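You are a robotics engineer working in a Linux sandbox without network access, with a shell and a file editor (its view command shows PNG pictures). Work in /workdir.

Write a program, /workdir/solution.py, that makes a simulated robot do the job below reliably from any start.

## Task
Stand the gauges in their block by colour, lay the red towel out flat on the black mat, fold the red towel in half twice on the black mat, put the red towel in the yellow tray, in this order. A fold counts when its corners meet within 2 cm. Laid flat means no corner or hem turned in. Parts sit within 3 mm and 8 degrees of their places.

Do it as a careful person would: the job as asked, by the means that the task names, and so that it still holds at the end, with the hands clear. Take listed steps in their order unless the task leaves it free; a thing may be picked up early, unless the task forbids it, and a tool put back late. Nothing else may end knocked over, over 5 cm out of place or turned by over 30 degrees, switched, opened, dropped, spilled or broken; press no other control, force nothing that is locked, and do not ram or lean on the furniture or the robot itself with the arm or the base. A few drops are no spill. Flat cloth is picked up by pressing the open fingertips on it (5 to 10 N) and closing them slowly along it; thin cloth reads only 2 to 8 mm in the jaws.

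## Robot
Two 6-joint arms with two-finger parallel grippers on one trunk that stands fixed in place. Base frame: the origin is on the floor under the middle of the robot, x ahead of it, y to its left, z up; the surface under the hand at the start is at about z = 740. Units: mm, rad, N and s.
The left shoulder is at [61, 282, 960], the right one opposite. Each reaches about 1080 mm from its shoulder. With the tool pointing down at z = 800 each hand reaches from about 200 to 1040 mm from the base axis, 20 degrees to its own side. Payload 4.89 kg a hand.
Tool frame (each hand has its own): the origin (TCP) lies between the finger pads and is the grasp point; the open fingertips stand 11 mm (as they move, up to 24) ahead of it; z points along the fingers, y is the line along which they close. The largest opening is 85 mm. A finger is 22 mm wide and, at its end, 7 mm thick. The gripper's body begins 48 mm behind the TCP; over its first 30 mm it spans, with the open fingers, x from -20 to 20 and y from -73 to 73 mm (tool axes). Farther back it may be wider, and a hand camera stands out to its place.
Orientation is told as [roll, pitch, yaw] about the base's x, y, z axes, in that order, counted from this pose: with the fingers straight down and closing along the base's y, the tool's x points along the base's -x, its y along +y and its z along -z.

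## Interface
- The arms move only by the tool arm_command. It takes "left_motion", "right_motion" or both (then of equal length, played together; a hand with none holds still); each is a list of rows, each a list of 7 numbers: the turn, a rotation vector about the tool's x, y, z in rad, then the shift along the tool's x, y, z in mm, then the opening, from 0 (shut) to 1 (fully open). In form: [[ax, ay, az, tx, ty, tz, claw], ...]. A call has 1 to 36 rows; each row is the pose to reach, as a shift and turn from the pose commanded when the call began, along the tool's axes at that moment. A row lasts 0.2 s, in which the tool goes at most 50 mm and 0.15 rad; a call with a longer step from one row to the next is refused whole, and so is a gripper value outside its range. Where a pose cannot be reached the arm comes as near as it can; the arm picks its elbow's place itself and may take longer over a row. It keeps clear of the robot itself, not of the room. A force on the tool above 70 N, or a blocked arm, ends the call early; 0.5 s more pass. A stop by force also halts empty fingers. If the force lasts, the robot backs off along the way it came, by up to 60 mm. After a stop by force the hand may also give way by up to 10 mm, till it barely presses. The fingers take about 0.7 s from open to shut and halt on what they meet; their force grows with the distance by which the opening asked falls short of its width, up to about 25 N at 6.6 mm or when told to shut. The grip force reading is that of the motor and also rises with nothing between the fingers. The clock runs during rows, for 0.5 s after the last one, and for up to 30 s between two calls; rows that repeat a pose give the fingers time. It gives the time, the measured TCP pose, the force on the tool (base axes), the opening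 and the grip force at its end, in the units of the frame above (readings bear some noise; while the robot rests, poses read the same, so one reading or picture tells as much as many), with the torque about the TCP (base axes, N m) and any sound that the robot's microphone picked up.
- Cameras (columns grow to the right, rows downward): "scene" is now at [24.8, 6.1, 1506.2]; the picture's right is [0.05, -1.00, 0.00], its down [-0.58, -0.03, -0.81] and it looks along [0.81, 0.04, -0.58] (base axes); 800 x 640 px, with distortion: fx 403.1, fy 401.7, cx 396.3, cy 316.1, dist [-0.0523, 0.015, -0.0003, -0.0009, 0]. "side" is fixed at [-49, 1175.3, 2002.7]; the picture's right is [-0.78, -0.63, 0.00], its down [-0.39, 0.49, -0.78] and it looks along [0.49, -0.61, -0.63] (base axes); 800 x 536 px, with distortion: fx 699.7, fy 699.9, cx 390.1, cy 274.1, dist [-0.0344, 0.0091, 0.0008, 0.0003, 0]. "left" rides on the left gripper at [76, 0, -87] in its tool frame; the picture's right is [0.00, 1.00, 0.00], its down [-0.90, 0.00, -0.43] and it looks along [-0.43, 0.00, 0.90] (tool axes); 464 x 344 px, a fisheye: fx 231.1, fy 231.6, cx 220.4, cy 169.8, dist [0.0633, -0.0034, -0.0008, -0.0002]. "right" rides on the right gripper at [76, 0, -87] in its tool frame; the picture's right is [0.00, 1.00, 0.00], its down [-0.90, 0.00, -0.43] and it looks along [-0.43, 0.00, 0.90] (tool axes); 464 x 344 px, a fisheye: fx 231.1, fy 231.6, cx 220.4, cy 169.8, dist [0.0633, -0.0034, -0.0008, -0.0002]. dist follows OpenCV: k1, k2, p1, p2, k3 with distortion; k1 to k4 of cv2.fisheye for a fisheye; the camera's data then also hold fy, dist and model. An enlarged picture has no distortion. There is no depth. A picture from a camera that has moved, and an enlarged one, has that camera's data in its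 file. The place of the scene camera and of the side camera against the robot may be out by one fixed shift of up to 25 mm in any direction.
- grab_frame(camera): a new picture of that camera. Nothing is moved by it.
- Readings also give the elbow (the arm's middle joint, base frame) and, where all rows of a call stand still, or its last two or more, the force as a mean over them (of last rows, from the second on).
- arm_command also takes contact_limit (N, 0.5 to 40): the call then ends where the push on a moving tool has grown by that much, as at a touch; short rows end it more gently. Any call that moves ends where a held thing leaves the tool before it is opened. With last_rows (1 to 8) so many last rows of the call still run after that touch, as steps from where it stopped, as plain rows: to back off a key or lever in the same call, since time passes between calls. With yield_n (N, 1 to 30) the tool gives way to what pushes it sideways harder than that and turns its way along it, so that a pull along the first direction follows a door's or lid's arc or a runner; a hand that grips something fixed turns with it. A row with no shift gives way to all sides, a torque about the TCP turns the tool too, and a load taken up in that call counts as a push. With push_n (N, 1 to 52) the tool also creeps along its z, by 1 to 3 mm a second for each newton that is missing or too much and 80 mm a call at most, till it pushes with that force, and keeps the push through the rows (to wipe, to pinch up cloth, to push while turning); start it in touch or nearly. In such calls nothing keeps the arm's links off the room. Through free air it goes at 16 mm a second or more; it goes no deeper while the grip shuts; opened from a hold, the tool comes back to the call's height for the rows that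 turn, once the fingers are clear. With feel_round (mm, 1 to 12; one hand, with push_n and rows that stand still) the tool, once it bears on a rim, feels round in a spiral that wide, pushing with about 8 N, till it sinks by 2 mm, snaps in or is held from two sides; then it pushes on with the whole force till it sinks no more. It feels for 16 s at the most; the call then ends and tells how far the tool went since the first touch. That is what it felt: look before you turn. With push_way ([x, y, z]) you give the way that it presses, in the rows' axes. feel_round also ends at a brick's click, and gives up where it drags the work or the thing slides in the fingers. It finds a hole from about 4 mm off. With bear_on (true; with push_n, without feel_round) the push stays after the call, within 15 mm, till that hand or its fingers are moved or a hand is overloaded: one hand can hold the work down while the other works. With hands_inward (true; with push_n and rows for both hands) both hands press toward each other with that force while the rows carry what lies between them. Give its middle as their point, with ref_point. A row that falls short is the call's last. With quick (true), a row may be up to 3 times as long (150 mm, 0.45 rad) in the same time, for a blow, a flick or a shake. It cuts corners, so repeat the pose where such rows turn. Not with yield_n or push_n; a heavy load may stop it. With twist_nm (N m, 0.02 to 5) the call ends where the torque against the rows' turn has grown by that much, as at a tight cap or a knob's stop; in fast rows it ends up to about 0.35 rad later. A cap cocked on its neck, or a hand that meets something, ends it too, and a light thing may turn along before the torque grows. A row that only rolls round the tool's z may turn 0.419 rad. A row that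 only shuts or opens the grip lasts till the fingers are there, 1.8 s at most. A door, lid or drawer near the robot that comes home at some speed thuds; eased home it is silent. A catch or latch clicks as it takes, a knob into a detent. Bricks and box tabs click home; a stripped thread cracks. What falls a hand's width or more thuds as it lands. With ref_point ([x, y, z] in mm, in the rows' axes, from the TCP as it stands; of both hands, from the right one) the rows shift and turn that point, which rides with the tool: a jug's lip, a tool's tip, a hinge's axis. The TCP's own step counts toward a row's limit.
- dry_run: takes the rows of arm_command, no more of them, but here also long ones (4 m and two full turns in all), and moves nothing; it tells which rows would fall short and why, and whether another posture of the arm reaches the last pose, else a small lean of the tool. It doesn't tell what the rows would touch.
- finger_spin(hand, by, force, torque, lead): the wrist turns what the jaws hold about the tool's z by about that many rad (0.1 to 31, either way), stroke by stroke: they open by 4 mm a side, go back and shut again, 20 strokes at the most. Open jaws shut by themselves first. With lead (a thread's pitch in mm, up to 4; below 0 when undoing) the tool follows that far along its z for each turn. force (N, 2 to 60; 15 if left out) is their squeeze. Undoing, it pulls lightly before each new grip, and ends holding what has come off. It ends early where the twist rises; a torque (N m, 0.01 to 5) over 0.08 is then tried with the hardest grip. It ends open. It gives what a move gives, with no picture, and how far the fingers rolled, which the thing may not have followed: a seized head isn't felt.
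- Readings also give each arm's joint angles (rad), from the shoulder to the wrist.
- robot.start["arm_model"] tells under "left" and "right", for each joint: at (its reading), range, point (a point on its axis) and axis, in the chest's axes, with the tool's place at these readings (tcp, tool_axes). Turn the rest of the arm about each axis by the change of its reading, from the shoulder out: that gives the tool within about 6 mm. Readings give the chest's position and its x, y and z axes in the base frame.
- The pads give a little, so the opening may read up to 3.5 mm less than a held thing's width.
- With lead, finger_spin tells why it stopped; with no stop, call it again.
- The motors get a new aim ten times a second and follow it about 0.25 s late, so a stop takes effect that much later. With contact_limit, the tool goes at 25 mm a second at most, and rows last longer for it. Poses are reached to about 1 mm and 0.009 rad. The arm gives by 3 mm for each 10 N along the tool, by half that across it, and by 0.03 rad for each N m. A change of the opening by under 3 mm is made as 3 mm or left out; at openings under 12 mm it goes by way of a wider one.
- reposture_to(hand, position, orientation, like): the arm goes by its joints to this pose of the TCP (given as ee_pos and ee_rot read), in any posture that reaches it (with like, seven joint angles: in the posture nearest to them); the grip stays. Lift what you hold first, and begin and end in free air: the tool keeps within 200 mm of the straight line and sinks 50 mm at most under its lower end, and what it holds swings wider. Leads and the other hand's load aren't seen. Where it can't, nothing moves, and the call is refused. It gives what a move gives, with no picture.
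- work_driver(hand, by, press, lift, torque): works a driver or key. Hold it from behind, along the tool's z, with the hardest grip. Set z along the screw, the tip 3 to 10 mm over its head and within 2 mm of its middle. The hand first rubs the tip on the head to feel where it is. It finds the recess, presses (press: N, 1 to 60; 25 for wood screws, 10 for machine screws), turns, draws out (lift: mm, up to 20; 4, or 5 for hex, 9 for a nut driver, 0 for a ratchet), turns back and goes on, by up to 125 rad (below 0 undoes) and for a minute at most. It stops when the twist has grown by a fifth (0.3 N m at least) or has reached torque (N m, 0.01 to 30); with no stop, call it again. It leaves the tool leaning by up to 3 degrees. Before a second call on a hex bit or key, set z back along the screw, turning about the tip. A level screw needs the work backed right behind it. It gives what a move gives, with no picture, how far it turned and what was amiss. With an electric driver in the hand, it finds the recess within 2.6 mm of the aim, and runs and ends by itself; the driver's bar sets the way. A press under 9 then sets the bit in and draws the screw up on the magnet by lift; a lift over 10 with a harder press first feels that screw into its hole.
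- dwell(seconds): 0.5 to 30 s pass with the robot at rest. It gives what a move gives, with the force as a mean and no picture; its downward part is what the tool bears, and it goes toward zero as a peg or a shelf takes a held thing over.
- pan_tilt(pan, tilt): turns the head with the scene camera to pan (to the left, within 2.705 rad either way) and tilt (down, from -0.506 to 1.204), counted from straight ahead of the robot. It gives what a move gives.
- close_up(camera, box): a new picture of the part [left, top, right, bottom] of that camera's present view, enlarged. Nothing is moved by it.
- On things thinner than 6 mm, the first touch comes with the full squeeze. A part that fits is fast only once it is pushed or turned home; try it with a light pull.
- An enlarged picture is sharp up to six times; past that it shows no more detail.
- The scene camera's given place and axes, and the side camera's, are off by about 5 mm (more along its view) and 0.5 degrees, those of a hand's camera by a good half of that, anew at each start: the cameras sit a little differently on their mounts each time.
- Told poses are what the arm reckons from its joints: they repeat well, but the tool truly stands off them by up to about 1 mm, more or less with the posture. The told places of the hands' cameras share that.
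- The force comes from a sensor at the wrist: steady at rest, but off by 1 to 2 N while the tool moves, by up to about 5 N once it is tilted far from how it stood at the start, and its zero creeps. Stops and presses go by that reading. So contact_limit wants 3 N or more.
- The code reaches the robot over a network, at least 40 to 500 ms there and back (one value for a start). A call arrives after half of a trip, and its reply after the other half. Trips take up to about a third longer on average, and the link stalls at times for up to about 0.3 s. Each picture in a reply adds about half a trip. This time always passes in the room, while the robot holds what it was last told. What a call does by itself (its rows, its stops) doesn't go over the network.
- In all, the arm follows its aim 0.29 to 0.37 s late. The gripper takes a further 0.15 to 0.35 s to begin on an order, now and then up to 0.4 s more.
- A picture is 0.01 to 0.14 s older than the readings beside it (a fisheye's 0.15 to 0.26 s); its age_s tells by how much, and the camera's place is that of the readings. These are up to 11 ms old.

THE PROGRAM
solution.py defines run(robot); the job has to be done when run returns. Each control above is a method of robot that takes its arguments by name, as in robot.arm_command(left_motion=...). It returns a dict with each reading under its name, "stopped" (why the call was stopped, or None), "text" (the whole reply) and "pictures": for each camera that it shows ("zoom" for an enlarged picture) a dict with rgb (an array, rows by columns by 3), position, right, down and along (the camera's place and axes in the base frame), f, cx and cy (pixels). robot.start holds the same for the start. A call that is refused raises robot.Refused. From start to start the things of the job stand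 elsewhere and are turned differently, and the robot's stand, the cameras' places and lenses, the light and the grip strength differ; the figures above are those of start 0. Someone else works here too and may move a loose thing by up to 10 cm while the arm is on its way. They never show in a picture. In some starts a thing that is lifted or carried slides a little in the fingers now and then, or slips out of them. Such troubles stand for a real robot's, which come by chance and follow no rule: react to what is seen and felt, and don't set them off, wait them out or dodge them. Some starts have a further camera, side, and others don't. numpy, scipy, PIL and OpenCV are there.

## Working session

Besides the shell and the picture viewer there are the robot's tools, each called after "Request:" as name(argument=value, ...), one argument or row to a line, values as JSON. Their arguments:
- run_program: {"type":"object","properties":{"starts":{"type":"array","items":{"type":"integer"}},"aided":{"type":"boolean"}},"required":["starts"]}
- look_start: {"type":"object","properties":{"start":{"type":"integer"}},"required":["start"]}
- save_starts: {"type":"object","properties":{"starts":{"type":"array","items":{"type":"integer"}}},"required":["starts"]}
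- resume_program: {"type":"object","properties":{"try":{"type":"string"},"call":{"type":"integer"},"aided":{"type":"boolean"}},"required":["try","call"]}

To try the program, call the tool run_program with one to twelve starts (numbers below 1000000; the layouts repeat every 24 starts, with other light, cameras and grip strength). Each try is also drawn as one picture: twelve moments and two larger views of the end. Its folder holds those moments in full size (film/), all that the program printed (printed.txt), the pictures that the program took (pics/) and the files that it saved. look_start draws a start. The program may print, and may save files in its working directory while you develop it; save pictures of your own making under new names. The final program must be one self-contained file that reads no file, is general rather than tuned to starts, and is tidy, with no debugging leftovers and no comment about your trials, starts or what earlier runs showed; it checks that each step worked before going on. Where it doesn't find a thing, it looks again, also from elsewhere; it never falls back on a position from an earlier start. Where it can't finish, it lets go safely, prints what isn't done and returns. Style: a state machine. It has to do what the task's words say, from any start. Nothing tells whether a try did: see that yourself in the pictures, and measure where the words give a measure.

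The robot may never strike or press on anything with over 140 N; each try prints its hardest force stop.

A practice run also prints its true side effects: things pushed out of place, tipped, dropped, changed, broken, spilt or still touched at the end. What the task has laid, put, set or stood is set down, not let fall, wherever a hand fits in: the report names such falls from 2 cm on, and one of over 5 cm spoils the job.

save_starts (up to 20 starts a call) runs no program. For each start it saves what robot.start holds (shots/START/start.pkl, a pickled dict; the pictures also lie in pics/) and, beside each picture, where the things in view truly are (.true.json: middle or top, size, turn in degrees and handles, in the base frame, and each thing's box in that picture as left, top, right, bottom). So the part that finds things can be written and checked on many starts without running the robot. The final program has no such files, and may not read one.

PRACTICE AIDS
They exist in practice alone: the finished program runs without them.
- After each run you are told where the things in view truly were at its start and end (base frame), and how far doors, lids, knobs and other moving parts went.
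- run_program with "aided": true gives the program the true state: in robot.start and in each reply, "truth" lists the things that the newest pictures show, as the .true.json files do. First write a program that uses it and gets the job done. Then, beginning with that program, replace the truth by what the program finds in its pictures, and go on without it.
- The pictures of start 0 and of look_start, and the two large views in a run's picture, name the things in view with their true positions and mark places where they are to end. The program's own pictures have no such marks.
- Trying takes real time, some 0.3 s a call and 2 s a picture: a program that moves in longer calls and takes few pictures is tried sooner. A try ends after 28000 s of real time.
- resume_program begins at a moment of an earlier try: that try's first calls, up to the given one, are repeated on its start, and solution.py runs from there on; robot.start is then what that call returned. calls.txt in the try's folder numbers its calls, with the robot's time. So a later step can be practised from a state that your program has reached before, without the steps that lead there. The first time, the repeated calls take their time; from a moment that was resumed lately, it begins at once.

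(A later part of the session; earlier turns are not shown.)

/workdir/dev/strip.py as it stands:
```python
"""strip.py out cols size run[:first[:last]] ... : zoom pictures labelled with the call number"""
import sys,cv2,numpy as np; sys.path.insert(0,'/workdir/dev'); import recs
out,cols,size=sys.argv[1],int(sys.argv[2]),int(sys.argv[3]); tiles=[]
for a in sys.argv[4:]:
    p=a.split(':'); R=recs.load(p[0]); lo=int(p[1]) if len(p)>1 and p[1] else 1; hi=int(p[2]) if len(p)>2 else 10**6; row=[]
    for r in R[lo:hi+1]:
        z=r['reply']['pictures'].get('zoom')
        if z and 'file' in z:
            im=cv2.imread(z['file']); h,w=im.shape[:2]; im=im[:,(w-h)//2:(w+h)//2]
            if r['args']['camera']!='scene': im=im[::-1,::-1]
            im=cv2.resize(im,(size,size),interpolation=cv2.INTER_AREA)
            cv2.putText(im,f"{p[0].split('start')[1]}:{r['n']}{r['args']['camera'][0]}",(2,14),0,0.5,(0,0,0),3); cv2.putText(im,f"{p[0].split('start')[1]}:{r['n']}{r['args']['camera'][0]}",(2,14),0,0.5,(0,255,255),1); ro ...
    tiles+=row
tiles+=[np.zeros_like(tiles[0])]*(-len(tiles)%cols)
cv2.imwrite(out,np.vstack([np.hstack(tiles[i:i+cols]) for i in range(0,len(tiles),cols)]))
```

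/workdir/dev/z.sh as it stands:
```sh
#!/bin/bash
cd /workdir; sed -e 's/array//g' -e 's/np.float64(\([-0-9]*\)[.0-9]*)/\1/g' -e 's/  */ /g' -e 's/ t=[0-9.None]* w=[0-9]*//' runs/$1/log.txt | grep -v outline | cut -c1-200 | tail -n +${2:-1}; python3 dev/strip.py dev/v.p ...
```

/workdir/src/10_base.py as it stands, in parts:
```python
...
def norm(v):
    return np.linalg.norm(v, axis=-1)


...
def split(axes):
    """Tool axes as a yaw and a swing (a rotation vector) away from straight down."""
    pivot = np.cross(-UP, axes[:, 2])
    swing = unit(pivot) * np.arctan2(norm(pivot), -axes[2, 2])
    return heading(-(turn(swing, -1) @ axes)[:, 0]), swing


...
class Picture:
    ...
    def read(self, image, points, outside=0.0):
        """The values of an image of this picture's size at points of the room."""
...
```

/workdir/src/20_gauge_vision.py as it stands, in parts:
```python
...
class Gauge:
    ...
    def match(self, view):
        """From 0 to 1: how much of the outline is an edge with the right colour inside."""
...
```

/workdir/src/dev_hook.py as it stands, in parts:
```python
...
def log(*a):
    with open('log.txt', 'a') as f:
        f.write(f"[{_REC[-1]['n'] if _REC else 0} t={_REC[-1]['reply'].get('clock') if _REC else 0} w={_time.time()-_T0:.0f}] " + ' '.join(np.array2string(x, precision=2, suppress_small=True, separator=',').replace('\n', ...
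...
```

View /workdir/dev/v.png

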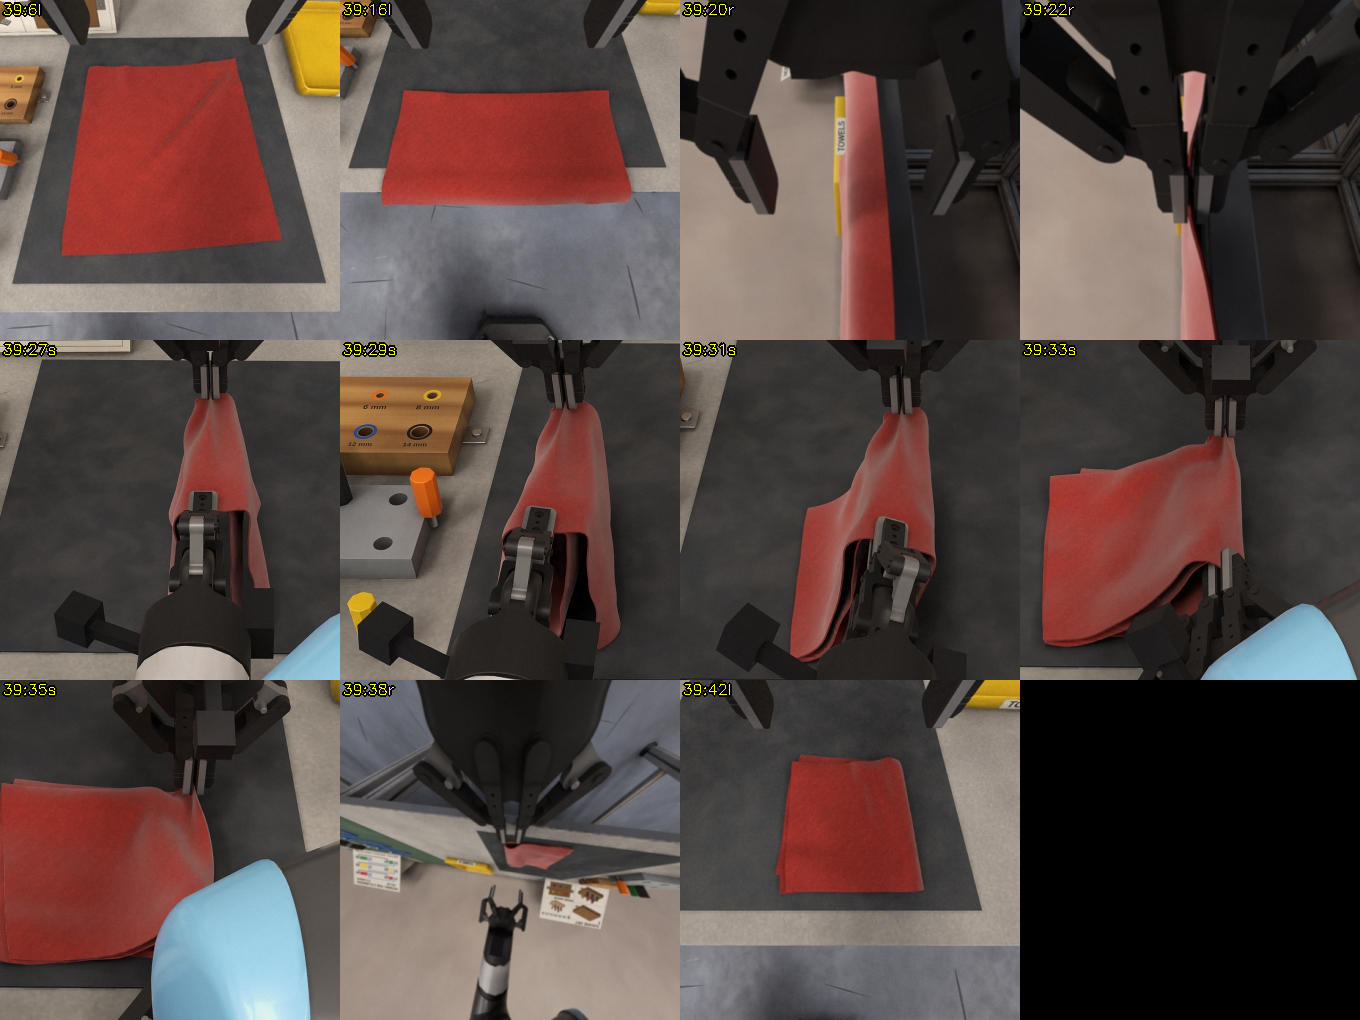

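```bash
cd /workdir
for s in 34 36 39 44 45 47; do grep -E "laid|scooped|at rim|in tray|stowed" runs/031_start$s/log.txt | sed -e 's/array//g' -e 's/ t=[0-9.None]* w=[0-9]*//' -e 's/  */ /g' | cut -c1-150 | sed "s/^/$s /"; done; grep -E "scoop|tray|rim" runs/029_start14/log.txt | cut -c1-200
```

```text
34 [154] laid | [[673,91,744],[671,100,744],[681,98,746],[680,78,743]] 0.25
34 [170] scooped 3.10 | [[675,96,743],[673,104,743],[683,103,745],[680,78,743]] 0.24
34 [172] at rim ERR2=20 | [[813,-437,741],[809,-437,742],[811,-428,745],[829,-433,741]] 0.2
34 [174] in tray 50.00 ERR2=20 | [[999,-423,745],[996,-422,746],[1000,-417,749],[1016,-419,745]] 0.22
34 [179] stowed ERR2=20 110.06 len [163.,174.,162.,180.] gap [ 4., 2., 2.,10.] bulge 5.70 0.27
36 [99] laid | [[684,71,747],[685,47,743],[686,69,743],[672,67,743]] 0.24
36 [115] scooped 3.60 | [[683,71,746],[685,47,743],[686,69,743],[672,67,743]] 0.24
36 [117] at rim ERR2=12 | [[798,-507,746],[803,-507,741],[799,-506,742],[801,-518,743]] 0.2
36 [119] in tray 50.00 ERR2=10 | [[976,-492,750],[982,-491,745],[980,-492,747],[981,-501,748]] 0.21
36 [124] stowed ERR2=11 102.36 len [166.,166.,173.,170.] gap [10., 5., 4.,12.] bulge 9.40 0.27
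36 [226] laid | [[672,68,743],[672,68,751],[675,74,750],[694,38,743]] 0.24
36 [242] scooped 2.60 | [[672,69,743],[672,70,749],[675,75,748],[694,37,743]] 0.23
36 [244] at rim ERR2=38 | [[791,-519,741],[790,-518,748],[789,-514,749],[821,-497,741]] 0.2
36 [246] in tray 50.00 ERR2=22 | [[965,-489,746],[966,-488,757],[965,-487,757],[983,-486,745]] 0.22
36 [251] stowed ERR2=22 106.17 len [167.,176.,164.,182.] gap [1.,2.,3.,7.] bulge 4.61 0.28
39 [88] laid | [[674,90,743],[670,97,750],[676,88,746],[680,55,743]] 0.25
39 [104] scooped 3.30 | [[674,89,743],[670,97,748],[674,90,747],[680,55,743]] 0.23
39 [106] at rim ERR2=18 | [[774,-418,743],[771,-417,750],[780,-418,748],[786,-420,741]] 0.2
39 [108] in tray 50.00 ERR2=18 | [[959,-426,748],[956,-424,754],[965,-426,752],[971,-429,745]] 0.22
39 [113] stowed ERR2=19 109.34 len [155.,164.,157.,170.] gap [2.,2.,3.,9.] bulge 6.83 0.24
39 [209] laid | [[681,94,749],[686,73,743],[696,97,743],[678,97,749]] 0.25
39 [225] scooped 3.30 | [[680,94,749],[686,73,743],[695,97,743],[677,97,749]] 0.24
39 [227] at rim ERR2=21 | [[780,-426,748],[788,-421,742],[771,-408,741],[772,-423,750]] 0.21
39 [229] in tray 50.00 ERR2=21 | [[958,-423,753],[966,-417,746],[950,-405,745],[950,-418,756]] 0.23
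39 [234] stowed ERR2=21 107.84 len [154.,166.,165.,174.] gap [2.,7.,6.,7.] bulge 5.54 0.25
44 [155] laid | [[673,90,743],[679,100,743],[677,94,744],[714,18,745]] 0.25
44 [171] scooped 3.20 | [[673,90,743],[678,99,743],[676,92,744],[714,17,747]] 0.24
44 [173] at rim ERR2=43 | [[812,-458,741],[807,-452,742],[816,-456,743],[833,-421,741]] 0.22
44 [175] in tray 50.00 ERR2=39 | [[991,-419,745],[990,-415,746],[1000,-419,747],[1013,-387,745]] 0.22
44 [180] stowed ERR2=40 118.86 len [163.,169.,164.,195.] gap [ 3., 3., 2.,28.] bulge 18.45 0.27
45 [120] laid | [[683,24,743],[679,61,745],[674,76,743],[668,30,754]] 0.25
47 [218] laid | [[688,109,749],[669,74,754],[667,81,756],[682,81,743]] 0.25
[6 t=381.6 w=145] at rim 2.00 | [[753,-525,741],[761,-524,745],[764,-540,741],[755,-536,742]] 0.23
```

```bash
cd /workdir; diff runs/030_start40/solution.py runs/031_start39/solution.py | grep -v "^---" | cut -c1-170 | head -150; cat dev/brief.py
```

```text
0a1,2
> import itertools
> 
1252,1259c1254,1272
< def find_tray(view, low, high):
<     """The tray's middle, and the direction into it over the rim that faces the robot."""
<     outline = Outline(view, "yellow", low, high, (TABLE + TRAY_RIM) / 2)
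<     centre, size, angle = cv2.minAreaRect(outline.points[:, :2].astype(np.float32))
<     log('tray', np.array(centre), np.array(size), float(np.degrees(wrap(np.radians(angle), np.pi / 2))), outline.whole, truth(None, 'towel tray'))
<     if not 2 * TRAY_HALF - 25 < min(size) <= max(size) < 2 * TRAY_HALF + 85:
<         raise Retry("the tray is not in clear view")
<     return vec(centre, MAT_TOP), way(wrap(np.radians(angle), np.pi / 2))
> class Tray:
>     """The yellow tray: its middle, and the direction into it over the rim that faces the robot."""
> 
>     def __init__(self, view, low, high):
>         outline = Outline(view, "yellow", low, high, (TABLE + TRAY_RIM) / 2)
>         centre, size, angle = cv2.minAreaRect(outline.points[:, :2].astype(np.float32))
>         log('tray', np.array(centre), np.array(size), float(np.degrees(wrap(np.radians(angle), np.pi / 2))), outline.whole, (truth(None, 'towel tray') or {}).get('top')
>         if not 2 * TRAY_HALF - 25 < min(size) <= max(size) < 2 * TRAY_HALF + 85:
>             raise Retry("the tray is not in clear view")
>         self.centre, self.inward = vec(centre, MAT_TOP), way(wrap(np.radians(angle), np.pi / 2))
> 
>     def spread(self, points):
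>         """How far points lie from the middle, counted towards the nearest rim."""
>         return abs((points - self.centre) @ turn(UP, heading(self.inward)))[..., :2].max(-1)
> 
>     def distance(self, points):
>         """Distance of points from the rim."""
>         return np.hypot(np.maximum(abs(self.spread(points) - TRAY_HALF) - 4, 0),
>                         np.maximum(points[..., 2] - TRAY_RIM, 0))
1264c1277
< CORNER_GRIPS = ((24, 38.0), (30, 48.0), (36, 58.0))
> CORNER_GRIPS = ((29, 48.0), (34, 56.0), (24, 38.0))
1297a1311,1315
>         self.obstacles = {}
> 
>     def has_room(self, place, axes, opening):
>         points = hand_points(opening) @ axes.T + place
>         return all(thing.distance(points).min() > 4 for thing in self.obstacles.values())
1337a1356,1357
>         if not all(self.has_room(*pose) for pose in poses.values()):
>             raise Retry("there is no room for a hand at the towel")
1386,1388c1406
<                 if norm(split(fingertips_at(hand, spot, yaw, opening, True)[1])[1]) < 0.6:
<                     self.twist[hand] = twist
<                     return spot, yaw, opening
>                 place, axes = fingertips_at(hand, spot, yaw, opening, True)
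1390a1409,1411
>             if norm(split(axes)[1]) < 0.6 and self.has_room(place, axes, opening):
>                 self.twist[hand] = twist
>                 return spot, yaw, opening
1421c1442
<     def rub(self, strokes, force=5.0, stay=False):
>     def rub(self, strokes):
1423,1424c1444
<         self.park(*(hand for hand in HANDS if hand not in strokes and self.rig.aim[hand][0][2] > 820))
<         poses = {}
>         rig, poses = self.rig, {}
1430,1437c1450,1453
<         self.press({hand: [HOLD] * 6 + [(self.rig.aim[hand][0] + end - start, None, None)] + [HOLD] * 2
<                     for hand, (start, end) in strokes.items()}, force, 6.0, stay)
<         if not stay:
<             self.lift(*strokes)
< 
<     def lift(self, *hands):
<         self.rig.move({hand: [(self.rig.aim[hand][0] + UP * z, None, None) for z in (15, 80)] for hand in hands},
<                       step=30)
>         self.press({hand: [HOLD] * 6 + [(rig.aim[hand][0] + end - start, None, None)] + [HOLD] * 2
>                     for hand, (start, end) in strokes.items()}, 5.0, 6.0)
>         rig.move({hand: [(rig.aim[hand][0] + UP * 15, None, None), (rig.aim[hand][0] + UP * 80, None, 30.0)]
>                   for hand in strokes}, step=30)
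1460a1477,1479
> # The way of the fingertips that lays down a towel hanging double, as (onwards, height above the mat):
> # the hems slide from their first touch on, so that none turns under.
> FOLD_COURSE = ((0, 175), (0, 175), (0, 151), (40, 138), (78, 119), (116, 88), (152, 50), (178, 26), (200, 18))
1469d1487
<         self.side = TOWEL_SIDE
1471,1472c1489,1490
<         self.misses = 0
<         self.remedies = np.zeros(4, int)
>         self.misses = self.pulls = 0
> 
1490a1509,1512
>     def find_tray(self):
>         """Find the tray from the head; the hands have to be parked."""
>         self.obstacles["tray"] = self.tray = Tray(self.rig.look("scene"), (650, -850), (1400, self.mat[1]))
> 
1537c1559
<     def next_corner(self, outline):
>     def next_corner(self, outline, trailing=None):
1543,1544c1565,1567
<             return (corner.flaw + abs(norm(reach[:2]) - TOWEL_SIDE + 22) / 25
<                     + norm(corner.sides - unit(reach)).min() / 0.4)
>             astray = 0 if trailing is None else 10 * max(0.0, 0.6 + unit(reach) @ trailing)
>             return (corner.flaw + abs(norm(reach[:2]) - TOWEL_SIDE + 25) / 25
>                     + norm(corner.sides - unit(reach)).min() / 0.4 + astray)
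1577c1600
<         corner, doubt = self.next_corner(outline)
>         (corner, doubt), trailing = self.next_corner(outline), None
1579c1602
<             outline = self.swing_out(outline, tail)
>             outline, trailing = self.swing_out(outline, tail), -AHEAD
1581c1604
<             grip = self.corner_grip("left", self.next_corner(outline)[0], size)
>             grip = self.corner_grip("left", self.next_corner(outline, trailing)[0], size)
1596a1620,1621
>                 if outline.area < 0.7 * TOWEL_SIDE ** 2 and (body < 0 or crossed > 0.3):
>                     continue
1619c1644
<         first = x + (135 if body > 0 else -215)
>         first = x + (160 if body > 0 else -215)
1621c1646
<             (0, 1100), (0, 1100), (0, 1045), (100, 945), (230, 825), (295, 772), (345, 760))])
>             (0, 1090), (0, 1090), (0, 1045), (45, 1024), (130, 950), (250, 828), (310, 774), (360, 760))])
1623,1624c1648,1649
<         self.remedies[:] = 0
<         return self.watch_mat(vec(first - body * 205, y))
>         self.pulls = 0
>         return self.watch_mat(vec(first - body * 215, y))
1631,1632c1656,1657
<         return (quad.outline.whole and quad.lengths.min() > TOWEL_SIDE - 10 and quad.bulge < 7
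<                 and norm(quad.gaps).max() < 7)
>         return (quad.outline.whole and quad.outline.area > 0.975 * TOWEL_SIDE ** 2
>                 and quad.lengths.min() > TOWEL_SIDE - 9 and quad.bulge < 9 and norm(quad.gaps).max() < 7.5)
1635c1660
<         return (abs(quad.yaw) < 0.3 and abs(quad.corners - self.mat)[:, :2].max() < MAT_HALF - 8
>         return (abs(quad.yaw) < 0.3 and abs(quad.corners - self.mat)[:, :2].max() < MAT_HALF - 6
1639,1649c1664,1668
<         return (quad.outline.area > 0.74 * TOWEL_SIDE ** 2 and norm(quad.missing()).max() < 90
<                 and self.remedies.max() < 4)
< 
<     def pull(self, quad, corners, shift, yaw=0.0):
<         """Press on corners of the towel, and slide it by a shift and a turn."""
<         strokes = {}
<         for k in corners:
<             start = quad.corners[k] - quad.gaps[k] + unit(quad.centre - quad.corners[k]) * 24
<             end = quad.centre + shift + turn(UP, yaw) @ (start - quad.centre)
<             strokes["left" if k < 2 else "right"] = (start, end)
<         self.rub(strokes)
>         """Whether drawing the towel to and fro along the mat may be enough to flatten it."""
>         missing = abs(quad.missing() @ turn(UP, quad.yaw))
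>         return (quad.outline.area > 0.84 * TOWEL_SIDE ** 2 and self.pulls < 4 and abs(quad.yaw) < 0.25
>                 and abs(quad.corners - self.mat)[:, 1].max() < MAT_HALF - 6
>                 and missing[:, 0].max() < 60 and missing[:, 1].max() < (40, 25, 18, 14)[self.pulls])
1652,1677c1671,1679
<         """Work on the worst corner: pull the towel off what is turned under, or stroke out what lies on top."""
<         missing = quad.missing()
<         k = int(norm(missing).argmax())
<         depth, out = norm(missing[k]), unit(quad.corners[k] - quad.centre)
"""brief.py run : one line per start with the key events"""
import sys,glob,re
for d in sorted(glob.glob(f'/workdir/runs/{sys.argv[1]}_start*')):
    out=[]; state=''; prev=''
    for l in open(d+'/log.txt'):
        m=re.match(r'\[(\d+) t=\S+ w=(\d+)\] (.*)',l)
        if not m: out.append(l.strip()[:100]); continue
        n,w,t=m.groups()
        if t.startswith('STATE'): state=t[6:]
        elif t.startswith('tail'): out.append('T'+t.split()[1][:3])
        elif t.startswith('hem options'): out.append('SW')
        elif t.startswith('next corner') and prev.startswith('outline') and out[-1]=='SW': out[-1]+='%.1f/%.0f'%tuple(map(float,t.split()[-2:]))
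        elif t.startswith('hems [('): out.append('HEM'+re.findall(r'(-?1)\)',t)[0] if 0 else 'HEM')
        elif t.startswith('outline') and state in('lay_towel','smooth_towel') and 'True' in t: out.append(f"{n}:{state[0].upper()}={t.split()[2]}")
        elif t.startswith('RETRY'): out.append(f"{n}:!"+t[6:].replace('the fingers did not catch','miss').replace('the towel','')[:30].strip())
        elif t.startswith('pinched') and state=='fold_again': out.append('w'+'/'.join(re.findall(r'\), ([\d.]+)\)',t)))
        elif t.startswith('scooped'): out.append('sc'+t.split()[1][:4])
        elif re.match('once|twice|stowed|at rim|in tray',t):
            e=re.search(r'ERR\d=(\d+)',t); out.append(f"{n}:{t.split(' ERR')[0].upper()[:6]}={e[1] if e else '?'}")
        elif re.match('FAILED|CYCLE|carry',t): out.append(t[:40])
        prev=t
    print(d.split('start')[1],f'[{w}s]',' '.join(out))
```

```bash
cd /workdir; python3 dev/brief.py 030 | cut -c1-420; echo;  python3 dev/brief.py 031 | cut -c1-520
```

```text
24 [1418s] T392 T396 T395 SW1.2/297 75:L=0.86 80:S=0.85 86:S=0.96 95:S=0.93 100:S=0.91 109:S=0.98 115:S=0.99 125:ONCE [=? w2.7/3.1 140:TWICE =? sc3.70 160:STOWED=?
25 [1827s] T347 T396 T405 SW5.8/253 77:L=0.38 T330 T405 SW3.6/261 127:L=0.78 133:S=0.92 138:S=1.00 147:S=0.97 152:S=0.92 161:S=0.92 HEM 175:L=0.86 180:S=0.83 189:S=0.63 FAILED the step open_towel keeps going w
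26 [2628s] T342 T404 SW5.3/290 65:L=0.95 74:S=0.96 84:S=0.94 90:S=0.99 100:ONCE [=? w2.3/9.2 117:TWICE =? T305 T398 T387 SW1.4/303 170:L=0.81 175:S=0.77 184:S=0.86 190:S=0.95 195:S=0.92 202:S=0.89 211:S=0.36 T347 T454 SW4.4/292 260:L=0.86 265:S=0.88 FAILED the step smooth_towel keeps going
27 [1269s] 26:!miss T365 T390 T428 SW1.5/302 84:L=0.97 90:S=1.00 96:S=1.00 106:ONCE [=? w2.1/3.7 122:TWICE =? sc3.70 136:!a part of  is out of reach 150:!a part of  is out of reach FAILED the step stow_towel keeps going w
28 [1720s] T313 T317 51:!has slipped from the fingers T333 T380 T393 SW2.6/334 108:L=0.64 HEM 122:L=0.98 127:S=0.98 136:S=0.95 143:S=0.95 149:S=0.97 159:S=0.95 165:S=0.98 171:S=0.98 176:S=0.97 185:S=0.93 FAILED the step open_towel keeps going w
32 [794s] T374 T380 T390 SW3.0/260 75:L=0.82 82:S=0.89 91:!no towel patch is in sight 93:!no towel patch is in sight 95:!no towel patch is in sight 96:!no towel patch is in sight 97:!no towel patch is in sight 98:!no towel patch is in sight FAILED the step find_towel keeps going w
35 [1081s] T328 T414 SW1.8/294 65:L=0.97 71:S=1.01 77:S=1.01 87:ONCE [=? w2.4/4.0 102:TWICE =? sc12.8 122:STOWED=?
37 [1204s] T373 T385 48:!miss T381 T401 SW1.6/302 95:L=0.94 102:S=1.01 108:S=0.97 118:ONCE [=? HEM 132:L=0.52 FAILED the step open_towel keeps going w
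38 [1302s] T335 T378 T341 SW3.6/241 67:!has slipped from the fingers T410 SW 87:!miss T403 SW3.4/344 126:L=0.47 FAILED the step open_towel keeps going w
40 [994s] T403 SW2.8/267 53:L=0.79 58:S=0.82 67:S=0.80 72:S=0.79 81:S=0.80 HEM 85:!miss HEM 106:L=0.84 115:S=0.84 FAILED the step open_towel keeps going w
42 [1037s] T371 38:!miss T394 T437 SW1.1/298 85:L=0.98 92:S=0.96 102:S=0.95 109:S=0.92 119:S=0.92 HEM 123:!miss FAILED the step open_towel keeps going w
46 [414s] T381 T390 49:!miss 52:!no towel patch is in sight 53:!no towel patch is in sight 54:!no towel patch is in sight 55:!no towel patch is in sight 56:!no towel patch is in sight FAILED the step find_towel keeps going w

29 [1914s] T378 T366 T312 SW3.6/240 77:L=0.78 T416 SW3.9/276 108:L=0.91 114:S=0.97 120:S=0.98 126:S=0.99 HEM 140:L=0.88 146:S=1.00 152:S=1.00 158:S=1.01 164:S=1.01
30 [2096s] T408 SW7.9/243 54:L=0.80 T394 T338 T351 SW3.3/256 107:L=0.60 T341 T386 T380 SW8.1/254 160:L=0.46
31 [2332s] T311 T415 56:L=0.79 T381 T351 T386 SW8.8/256 109:L=0.76 T362 T368 T352 SW3.0/272 162:L=0.46
33 [2540s] T289 T363 T397 SW4.4/228 76:L=0.68 T343 T397 T403 SW5.7/342 129:L=0.21 T377 T354 T405 SW7.3/251 182:L=0.85
34 [1978s] T401 SW1.3/305 54:L=0.91 60:S=1.01 70:ONCE=50 HEM 84:L=0.92 90:S=0.96 96:S=1.01 106:ONCE=42 HEM 120:L=0.91 126:S=0.96 132:S=1.01 142:ONCE=6 w2.0/3.5 159:TWICE=24 164:TWICE=24 sc3.10 172:AT RIM=20 174:IN TRA=20 179:STOWED=20 CYCLE DONE
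36 [2840s] T378 T400 SW1.6/303 65:L=0.89 71:S=0.98 77:S=1.00 87:ONCE=7 w2.3/2.3 104:TWICE=24 109:TWICE=24 sc3.60 117:AT RIM=12 119:IN TRA=10 124:STOWED=11 CYCLE DONE T323 T399 T407 SW1.4/291 180:L=0.89 186:S=0.96 192:S=1.00 198:S=1.00 204:S=1.01 214:ONCE=22 w2.0/2.6 231:TWICE=41 236:TWICE=41 sc2.60 244:AT RIM=38 246:IN TRA=22 251:STOWED=22 CYCLE DONE
39 [2622s] T400 SW2.3/290 54:L=0.91 60:S=0.95 66:S=1.00 76:ONCE=4 w7.3/5.3 93:TWICE=45 98:TWICE=45 sc3.30 106:AT RIM=18 108:IN TRA=18 113:STOWED=19 CYCLE DONE T201 T326 T403 SW1.5/306 169:L=0.90 175:S=0.94 181:S=0.97 187:S=1.00 197:ONCE=7 w2.0/3.5 214:TWICE=26 219:TWICE=26 sc3.30 227:AT RIM=21 229:IN TRA=21 234:STOWED=21 CYCLE DONE
41 [2436s] T387 T400 T409 SW6.3/277 76:L=0.89 82:S=0.90 88:S=0.96 94:S=0.99 104:ONCE=9 w2.0/1.6 121:TWICE=62 T187 T336 T341 SW3.0/253 174:L=0.87 180:S=0.96
43 [2646s] T360 T383 T371 SW6.6/237 77:L=0.43 T406 SW2.1/276 116:L=0.47 T251 T398 T391 SW8.1/264 169:L=0.84 175:S=0.96 181:S=0.98 187:S=1.01 193:S=0.99
44 [2248s] T402 SW1.2/303 54:L=0.91 60:S=0.95 66:S=1.02 76:ONCE=6 w2.1/0.0 83:!miss T415 SW1.4/311 121:L=0.90 127:S=1.01 133:S=1.01 143:ONCE=5 w7.6/2.3 160:TWICE=90 165:TWICE=90 sc3.20 173:AT RIM=43 175:IN TRA=39 180:STOWED=40 CYCLE DONE
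45 [2461s] T199 T331 T314 SW7.9/249 76:L=0.72 HEM 90:L=0.92 98:S=1.01 108:ONCE=10 w2.0/3.6 125:TWICE=53 T195 T419 SW2.1/319 167:L=0.87 173:S=0.91 179:S=0.94 185:S=0.96 191:S=0.96
47 [2661s] T383 T403 SW3.2/261 65:L=0.77 T399 T399 T415 SW5.9/254 119:L=0.71 T383 T399 T410 SW3.5/293 172:L=0.91 178:S=0.96 184:S=1.01 190:S=1.02 196:S=1.02 206:ONCE=18 w7.9/3.3 223:TWICE=42
```

```bash
cd /workdir; cat > dev/u1.py <<'E'
"""per lay: how far the held points are from own corners"""
import sys,glob,re,numpy as np
np.set_printoptions(linewidth=200)
for d in sorted(glob.glob(f'/workdir/runs/{sys.argv[1]}_start*')):
    L=open(d+'/log.txt').read().split('\n'); out=[]; held={}; state=''
    for l in L:
        m=re.match(r'\[(\d+) t=\S+ w=(\d+)\] (.*)',l)
        if not m: continue
        n,w,t=m.groups()
        if t.startswith('STATE'): state=t[6:]
        if t.startswith('pinched') and state=='open_towel' and '|' in t:
            C=np.array(eval(t.split('| ')[1].rsplit(' ',1)[0]),float)
            for h,p,wd in re.findall(r"\('(\w+)', array\((\[.*?\])\), ([\d.]+)\)",t):
                p=np.array(eval(p)); dd=np.linalg.norm(C-p,axis=1); held[h]=(int(dd.argmin()),int(dd.min()),wd); out.append(f"{h[0].upper()}{dd.argmin()}:{dd.min():.0f}/{wd}")
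        elif t.startswith('tail'): out.append('T'+t.split()[1][:3])
        elif t.startswith('hem options'): out.append('SW')
        elif t.startswith('stretched'): out.append('sp'+t.split()[1][:3])
        elif t.startswith('outline') and state=='lay_towel' and 'True' in t: print(d.split('start')[1],n,' '.join(out),'=>',t.split()[2]); out=[]
E
python3 dev/u1.py 030; echo; python3 dev/u1.py 031
```

```text
24 75 R3:22/2.4 T392 R1:18/2.0 T396 R3:14/2.0 T395 SW L1:67/4.1 L2:15/1.7 sp294 => 0.86
25 77 R2:29/2.4 T347 R0:20/2.9 T396 R2:19/2.4 T405 SW L0:65/10.8 L1:24/0.9 sp313 => 0.38
25 127 R0:52/2.9 T330 R2:14/2.9 T405 SW L0:51/2.9 L3:29/0.0 L3:25/2.4 sp253 => 0.78
25 175 L0:21/1.5 R3:24/1.5 sp293 => 0.86
26 65 R3:63/7.2 T342 R1:19/2.3 T404 SW L3:64/2.3 L0:14/2.9 sp287 => 0.95
26 170 R1:127/2.9 T305 R3:23/2.9 T398 R1:22/2.0 T387 SW L3:50/2.3 L2:18/2.0 sp290 => 0.81
26 260 R1:67/2.9 T347 R0:11/1.6 T454 SW L2:51/2.3 L1:28/0.0 L1:12/2.9 sp306 => 0.86
27 84 R3:38/0.0 R3:50/2.8 T365 R1:28/2.1 T390 R3:13/2.3 T428 SW L2:83/2.3 L2:17/2.1 sp295 => 0.97
28 108 R3:23/3.2 T313 R1:23/3.2 T317 R3:25/0.9 R1:47/2.4 T333 R3:15/2.4 T380 R1:22/2.4 T393 SW L0:54/2.4 L3:106/2.4 sp312 => 0.64
28 122 L3:11/2.4 R2:13/2.4 sp302 => 0.98
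32 75 R3:24/2.3 T374 R1:9/3.4 T380 R3:24/2.3 T390 SW L2:39/2.3 L0:17/1.5 sp249 => 0.82
35 65 R3:81/2.9 T328 R1:19/2.4 T414 SW L0:86/2.4 L0:16/2.0 sp283 => 0.97
37 95 R3:8/2.3 T373 R1:12/2.7 T385 R3:32/0.0 R3:35/2.3 T381 R1:19/2.3 T401 SW L3:63/2.3 L2:22/1.7 sp283 => 0.94
37 132 L3:136/2.1 R0:94/2.3 sp309 => 0.52
38 126 R3:72/12.1 T335 R0:20/3.3 T378 R2:20/3.5 T341 SW L1:14/12.3 L1:32/3.5 R1:20/2.4 T410 SW L3:81/0.0 R3:27/2.4 T403 SW L1:65/2.4 L1:45/3.5 sp315 => 0.47
40 53 R3:21/2.3 T403 SW L2:36/2.3 L0:14/2.0 sp264 => 0.79
40 106 L0:65/0.0 R3:38/0.0 L0:54/2.3 R3:24/2.3 sp301 => 0.84
42 85 R3:40/2.3 T371 R1:30/0.0 R1:22/2.3 T394 R3:17/9.2 T437 SW L1:80/2.3 L0:17/2.0 sp303 => 0.98

29 77 R3:14/2.0 T378 R1:17/2.7 T366 R2:11/3.5 T312 SW L1:79/2.3 L2:21/2.3 sp229 => 0.78
29 108 R1:12/2.3 T416 SW L3:67/2.3 L0:37/2.3 sp267 => 0.91
29 140 L0:15/2.3 R1:28/2.7 sp283 => 0.88
30 54 R3:29/2.0 T408 SW L1:51/2.4 L2:44/2.4 sp241 => 0.80
30 107 R0:20/2.0 T394 R2:28/3.2 T338 R0:5/3.2 T351 SW L2:39/2.0 L1:24/2.4 sp244 => 0.60
30 160 R3:97/2.8 T341 R0:18/2.0 T386 R2:28/4.4 T380 SW L0:50/2.4 L3:47/3.2 sp262 => 0.46
31 56 R0:74/4.9 T311 R2:23/4.3 T415 L1:41/2.3 sp313 => 0.79
31 109 R2:20/2.3 T381 R0:41/2.3 T351 R2:21/3.2 T386 SW L0:76/2.0 L1:30/2.9 sp274 => 0.76
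31 162 R1:26/2.3 T362 R3:21/2.9 T368 R1:30/8.1 T352 SW L3:55/2.0 L2:21/2.0 sp273 => 0.46
33 76 R2:13/4.4 T289 R3:29/2.8 T363 R1:21/2.0 T397 SW L2:22/2.8 L0:24/2.4 sp237 => 0.68
33 129 R0:9/3.6 T343 R2:21/2.4 T397 R0:14/2.8 T403 SW L1:74/9.2 L2:25/2.4 sp313 => 0.21
33 182 R0:30/1.6 T377 R2:42/2.8 T354 R0:27/2.4 T405 SW L2:36/2.4 L3:20/2.0 sp254 => 0.85
34 54 R3:23/2.3 T401 SW L0:72/2.3 L2:24/2.3 sp293 => 0.91
34 84 L2:23/2.3 R3:23/2.3 sp295 => 0.92
34 120 L2:22/2.3 R3:24/2.3 sp296 => 0.91
36 65 R3:22/2.3 T378 R1:28/2.3 T400 SW L3:65/2.3 L0:20/2.3 sp296 => 0.89
36 180 R0:115/5.6 T323 R1:6/9.6 T399 R3:9/1.7 T407 SW L1:103/2.3 L2:22/2.3 sp278 => 0.89
39 54 R3:26/2.4 T400 SW L1:65/2.4 L2:24/2.4 sp286 => 0.91
39 169 R2:101/7.3 T201 R3:63/2.4 T326 R1:21/2.4 T403 SW L2:95/2.4 L0:22/2.4 sp294 => 0.90
41 76 R3:20/2.4 T387 R1:14/2.4 T400 R3:22/2.4 T409 SW L1:65/2.4 L2:19/2.4 sp288 => 0.89
41 174 R2:114/3.6 T187 R3:88/2.4 T336 R2:7/6.0 T341 SW L0:33/2.4 L1:23/2.4 sp254 => 0.87
43 77 R3:19/2.5 T360 R1:28/4.8 T383 R3:20/3.5 T371 SW L1:62/3.2 L2:27/6.5 sp235 => 0.43
43 116 R2:17/2.5 T406 SW L2:1/2.5 L1:15/0.0 L1:12/3.2 sp265 => 0.47
43 169 R3:17/3.2 T251 R0:16/3.5 T398 R2:13/2.5 T391 SW L1:74/4.8 L3:27/2.0 sp265 => 0.84
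44 54 R3:25/2.3 T402 SW L1:94/2.3 L2:24/2.8 sp291 => 0.91
44 121 R3:19/2.3 T415 SW L2:75/2.3 L2:25/2.3 sp299 => 0.90
45 76 R0:55/3.6 T199 R2:19/2.4 T331 R0:14/4.4 T314 SW L2:29/2.8 L1:11/3.2 sp228 => 0.72
45 90 L2:21/2.4 R3:21/2.4 sp298 => 0.92
45 167 R0:169/3.2 T195 R1:17/2.0 T419 SW L3:78/2.4 L2:19/2.4 sp308 => 0.87
47 65 R3:23/2.3 T383 R1:22/2.6 T403 SW L0:85/2.6 L2:22/3.3 sp256 => 0.77
47 119 R0:16/10.6 T399 R2:23/2.3 T399 R0:22/2.6 T415 SW L1:87/11.2 L3:31/2.3 sp241 => 0.71
47 172 R3:27/11.9 T383 R1:10/2.3 T399 R3:22/2.3 T410 SW L1:58/2.6 L2:26/2.3 sp287 => 0.91
```

```bash
cd /workdir; python3 dev/strip.py dev/v.png 8 240 031_start30:25:54 031_start47:36:65 031_start33:153:182 031_start31:133:162 031_start43:87:116 030_start40:24:53 031_start39:25:54 031_start44:25:54 031_start31:80:109 031_start29:48:77
```

```text
(no output)
```

View /workdir/dev/v.png

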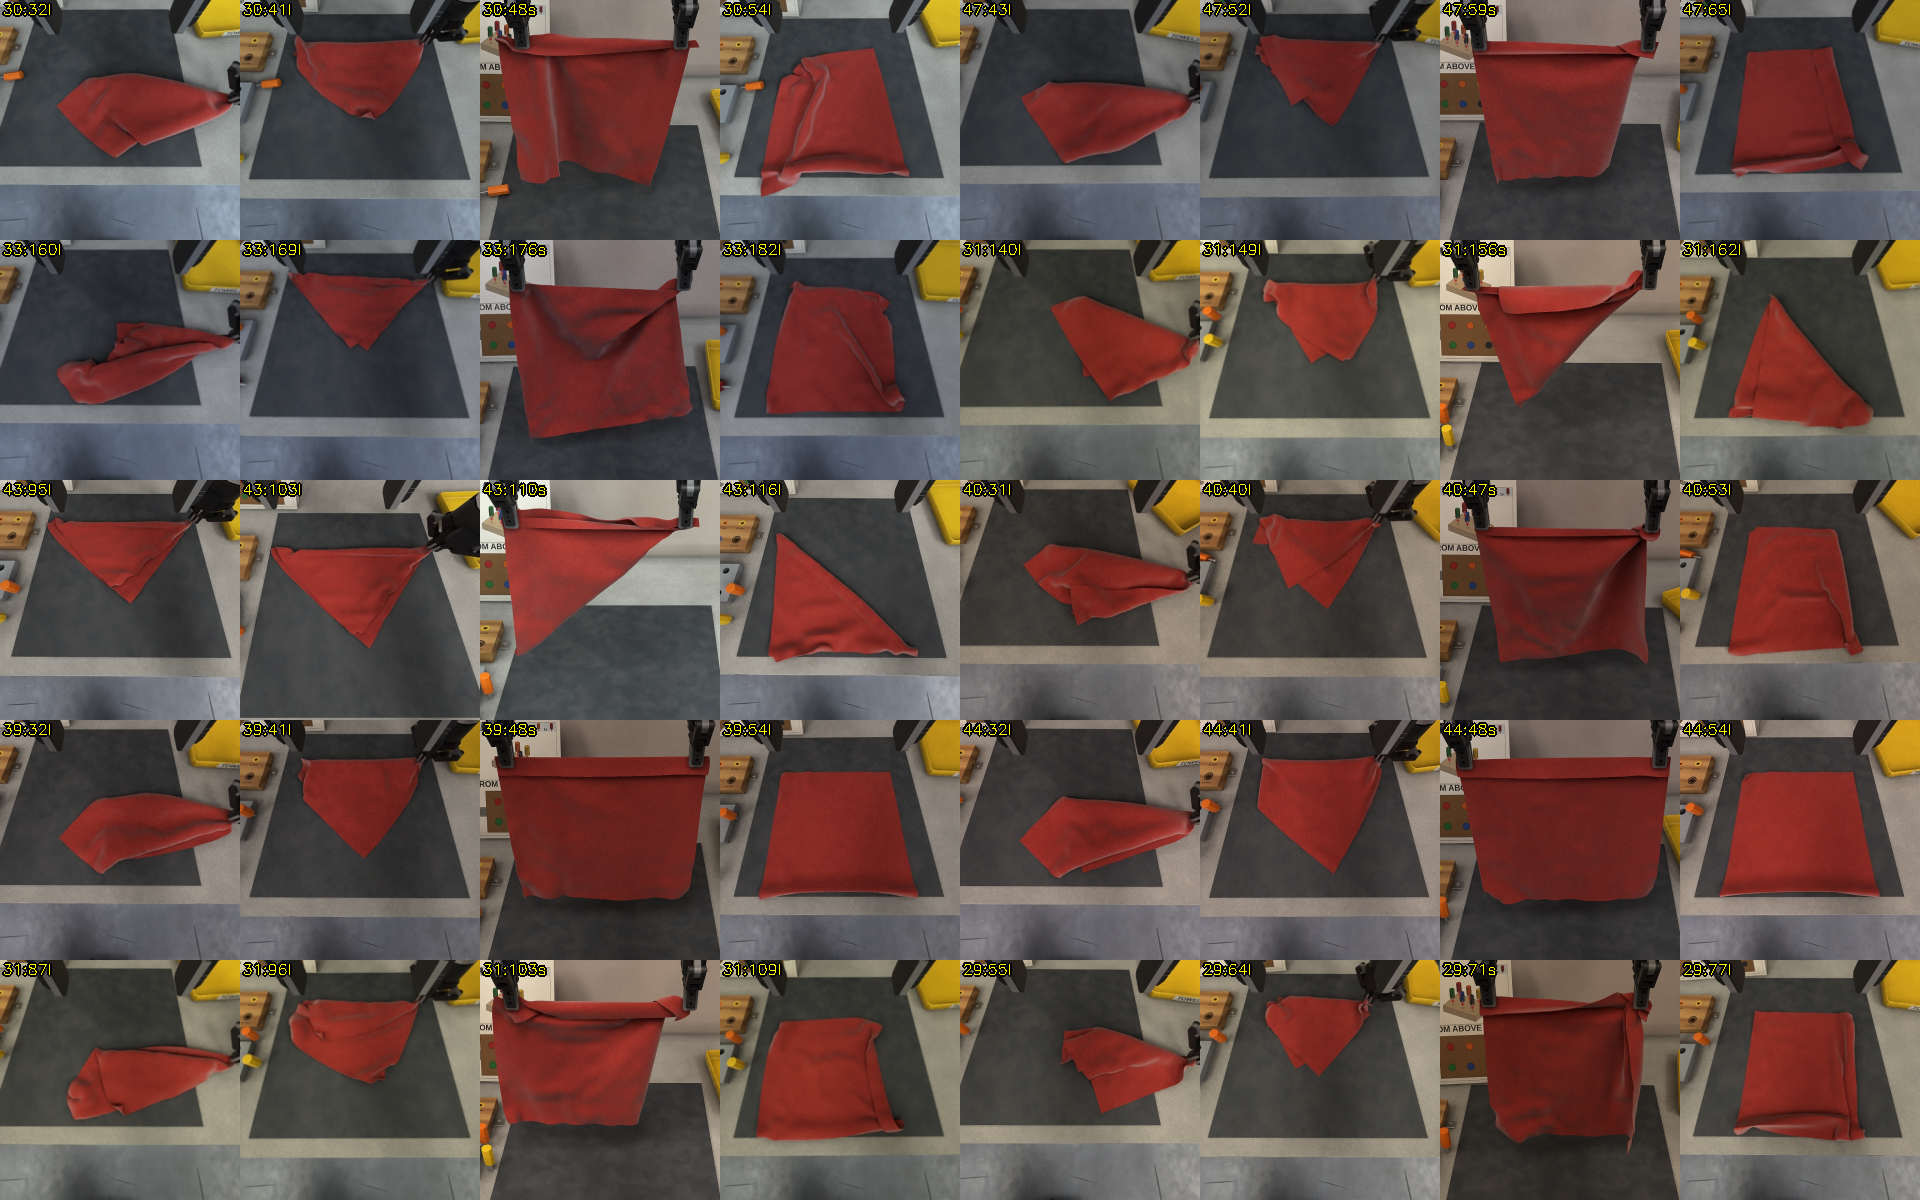

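```bash
cd /workdir; for s in 29 43 36 47; do grep -E "^\[(1[2-9][0-9]|20[0-9]) .*\] (quad|outline)" runs/031_start$s/log.txt | grep -A1 -E "outline left (0.9[5-9]|1\.0)" | grep -v "^--" | sed -e 's/ t=[0-9.None]* w=[0-9]*//' -e 's/\.0\b//g' -e 's/  */ /g' -e 's/, /,/g' -e 's/rough.*//' | cut -c1-150 | sed "s/^/$s /"; done
```

```text
29 [120] outline left 0.98 True | [[688,177,743],[661,-130,743],[977,-158,743],[974,141,744]] 0.97
29 [120] quad [[1014,172],[688,184],[660,-135],[977,-161]] len [335.,326.,320.,318.] gap [24.,5.,6.,3.] bulge 15.48 
29 [126] outline left 0.99 True | [[711,185,743],[674,-120,743],[998,-160,743],[995,142,743]] 0.99
29 [126] quad [[1034,170],[710,192],[671,-125],[996,-161]] len [334.,325.,319.,326.] gap [22.,5.,7.,1.] bulge 14.96 
29 [146] outline left 1.00 True | [[668,166,743],[638,-156,743],[957,-183,743],[971,126,743]] 0.99
29 [146] quad [[994,144],[665,169],[637,-158],[955,-186]] len [332.,331.,328.,319.] gap [18.,5.,3.,1.] bulge 12.38 
29 [152] outline left 1.00 True | [[684,170,743],[650,-152,748],[976,-184,743],[987,122,743]] 1
29 [152] quad [[1009,140],[679,173],[648,-154],[973,-186]] len [328.,331.,329.,327.] gap [17.,5.,1.,1.] bulge 11.64 
29 [158] outline left 1.01 True | [[708,167,743],[674,-155,748],[1000,-188,743],[1010,121,743]] 1
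29 [158] quad [[1033,140],[704,169],[672,-156],[997,-189]] len [330.,331.,327.,326.] gap [17.,5.,1.,1.] bulge 10.62 
29 [164] outline left 1.01 True | [[673,172,743],[637,-152,744],[964,-186,743],[977,123,743]] 1
29 [164] quad [[1002,142],[673,174],[637,-153],[964,-187]] len [331.,331.,329.,329.] gap [18.,2.,2.,1.] bulge 12.87 
43 [175] outline left 0.96 True | [[994,247,743],[956,-54,743],[647,-58,743],[676,243,763]] 0.96
43 [175] quad [[993,250],[670,264],[645,-57],[972,-72]] len [323.,323.,321.,328.] gap [ 1.,11.,3.,13.] bulge 13.34 
43 [181] outline left 0.98 True | [[1017,245,743],[990,-60,743],[680,-66,743],[698,243,763]] 0.97
43 [181] quad [[1014,250],[690,263],[677,-64],[1006,-75]] len [325.,324.,328.,330.] gap [ 2.,13.,4.,12.] bulge 14.15 
43 [187] outline left 1.01 True | [[996,252,743],[981,-64,743],[657,-66,743],[672,252,760]] 1
43 [187] quad [[995,255],[669,265],[657,-65],[989,-72]] len [327.,326.,330.,332.] gap [ 1.,6.,1.,10.] bulge 6.58 
43 [193] outline left 0.99 True | [[1021,249,743],[997,-55,743],[683,-63,743],[699,253,760]] 0.99
43 [193] quad [[1018,255],[695,266],[682,-62],[1014,-71]] len [326.,323.,328.,332.] gap [ 3.,5.,2.,12.] bulge 10.85 
36 [186] outline left 0.96 True | [[982,-188,743],[966,135,743],[650,124,743],[674,-174,766]] 0.96
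36 [186] quad [[967,139],[653,130],[660,-187],[982,-190]] len [329.,314.,317.,322.] gap [3.,3.,8.,3.] bulge 9.98 
36 [192] outline left 1.00 True | [[1003,-187,743],[996,136,743],[669,132,747],[693,-178,766]] 0.99
36 [192] quad [[998,140],[667,134],[675,-192],[1001,-189]] len [328.,331.,326.,326.] gap [ 3.,2.,14.,1.] bulge 14.31 
36 [198] outline left 1.00 True | [[1021,-188,743],[1016,136,743],[689,134,747],[711,-175,766]] 1
36 [198] quad [[1018,140],[687,137],[693,-189],[1019,-189]] len [329.,331.,326.,326.] gap [ 3.,3.,15.,0.] bulge 14.56 
36 [204] outline left 1.01 True | [[982,-190,743],[977,137,743],[650,134,747],[662,-183,762]] 1
36 [204] quad [[981,141],[651,137],[655,-191],[983,-190]] len [331.,330.,329.,328.] gap [4.,0.,6.,2.] bulge 6.96 
47 [178] outline left 0.96 True | [[1014,-86,750],[986,209,743],[705,233,748],[691,-89,752]] 0.94
47 [178] quad [[1013,222],[702,237],[685,-94],[1016,-90]] len [312.,311.,332.,331.] gap [16.,3.,5.,0.] bulge 12.70 
47 [184] outline left 1.01 True | [[973,-101,750],[984,212,743],[664,232,746],[650,-88,752]] 1
47 [184] quad [[996,226],[666,235],[647,-92],[977,-103]] len [330.,330.,327.,329.] gap [12.,0.,1.,1.] bulge 7.55 
47 [190] outline left 1.02 True | [[1006,-103,749],[1005,212,743],[694,232,747],[682,-92,753]] 1
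47 [190] quad [[1022,225],[691,234],[677,-95],[1006,-107]] len [332.,331.,330.,329.] gap [12.,2.,2.,2.] bulge 8.42 
47 [196] outline left 1.02 True | [[966,-104,749],[978,218,743],[655,233,746],[642,-90,753]] 1
47 [196] quad [[984,224],[654,236],[638,-93],[967,-107]] len [331.,331.,329.,330.] gap [7.,1.,2.,1.] bulge 5.06 
```

```bash
cd /workdir; python3 dev/strip.py dev/v.png 7 270 031_start29:108:164 031_start43:169:193 031_start36:180:204 031_start47:172:196
```

```text
(no output)
```

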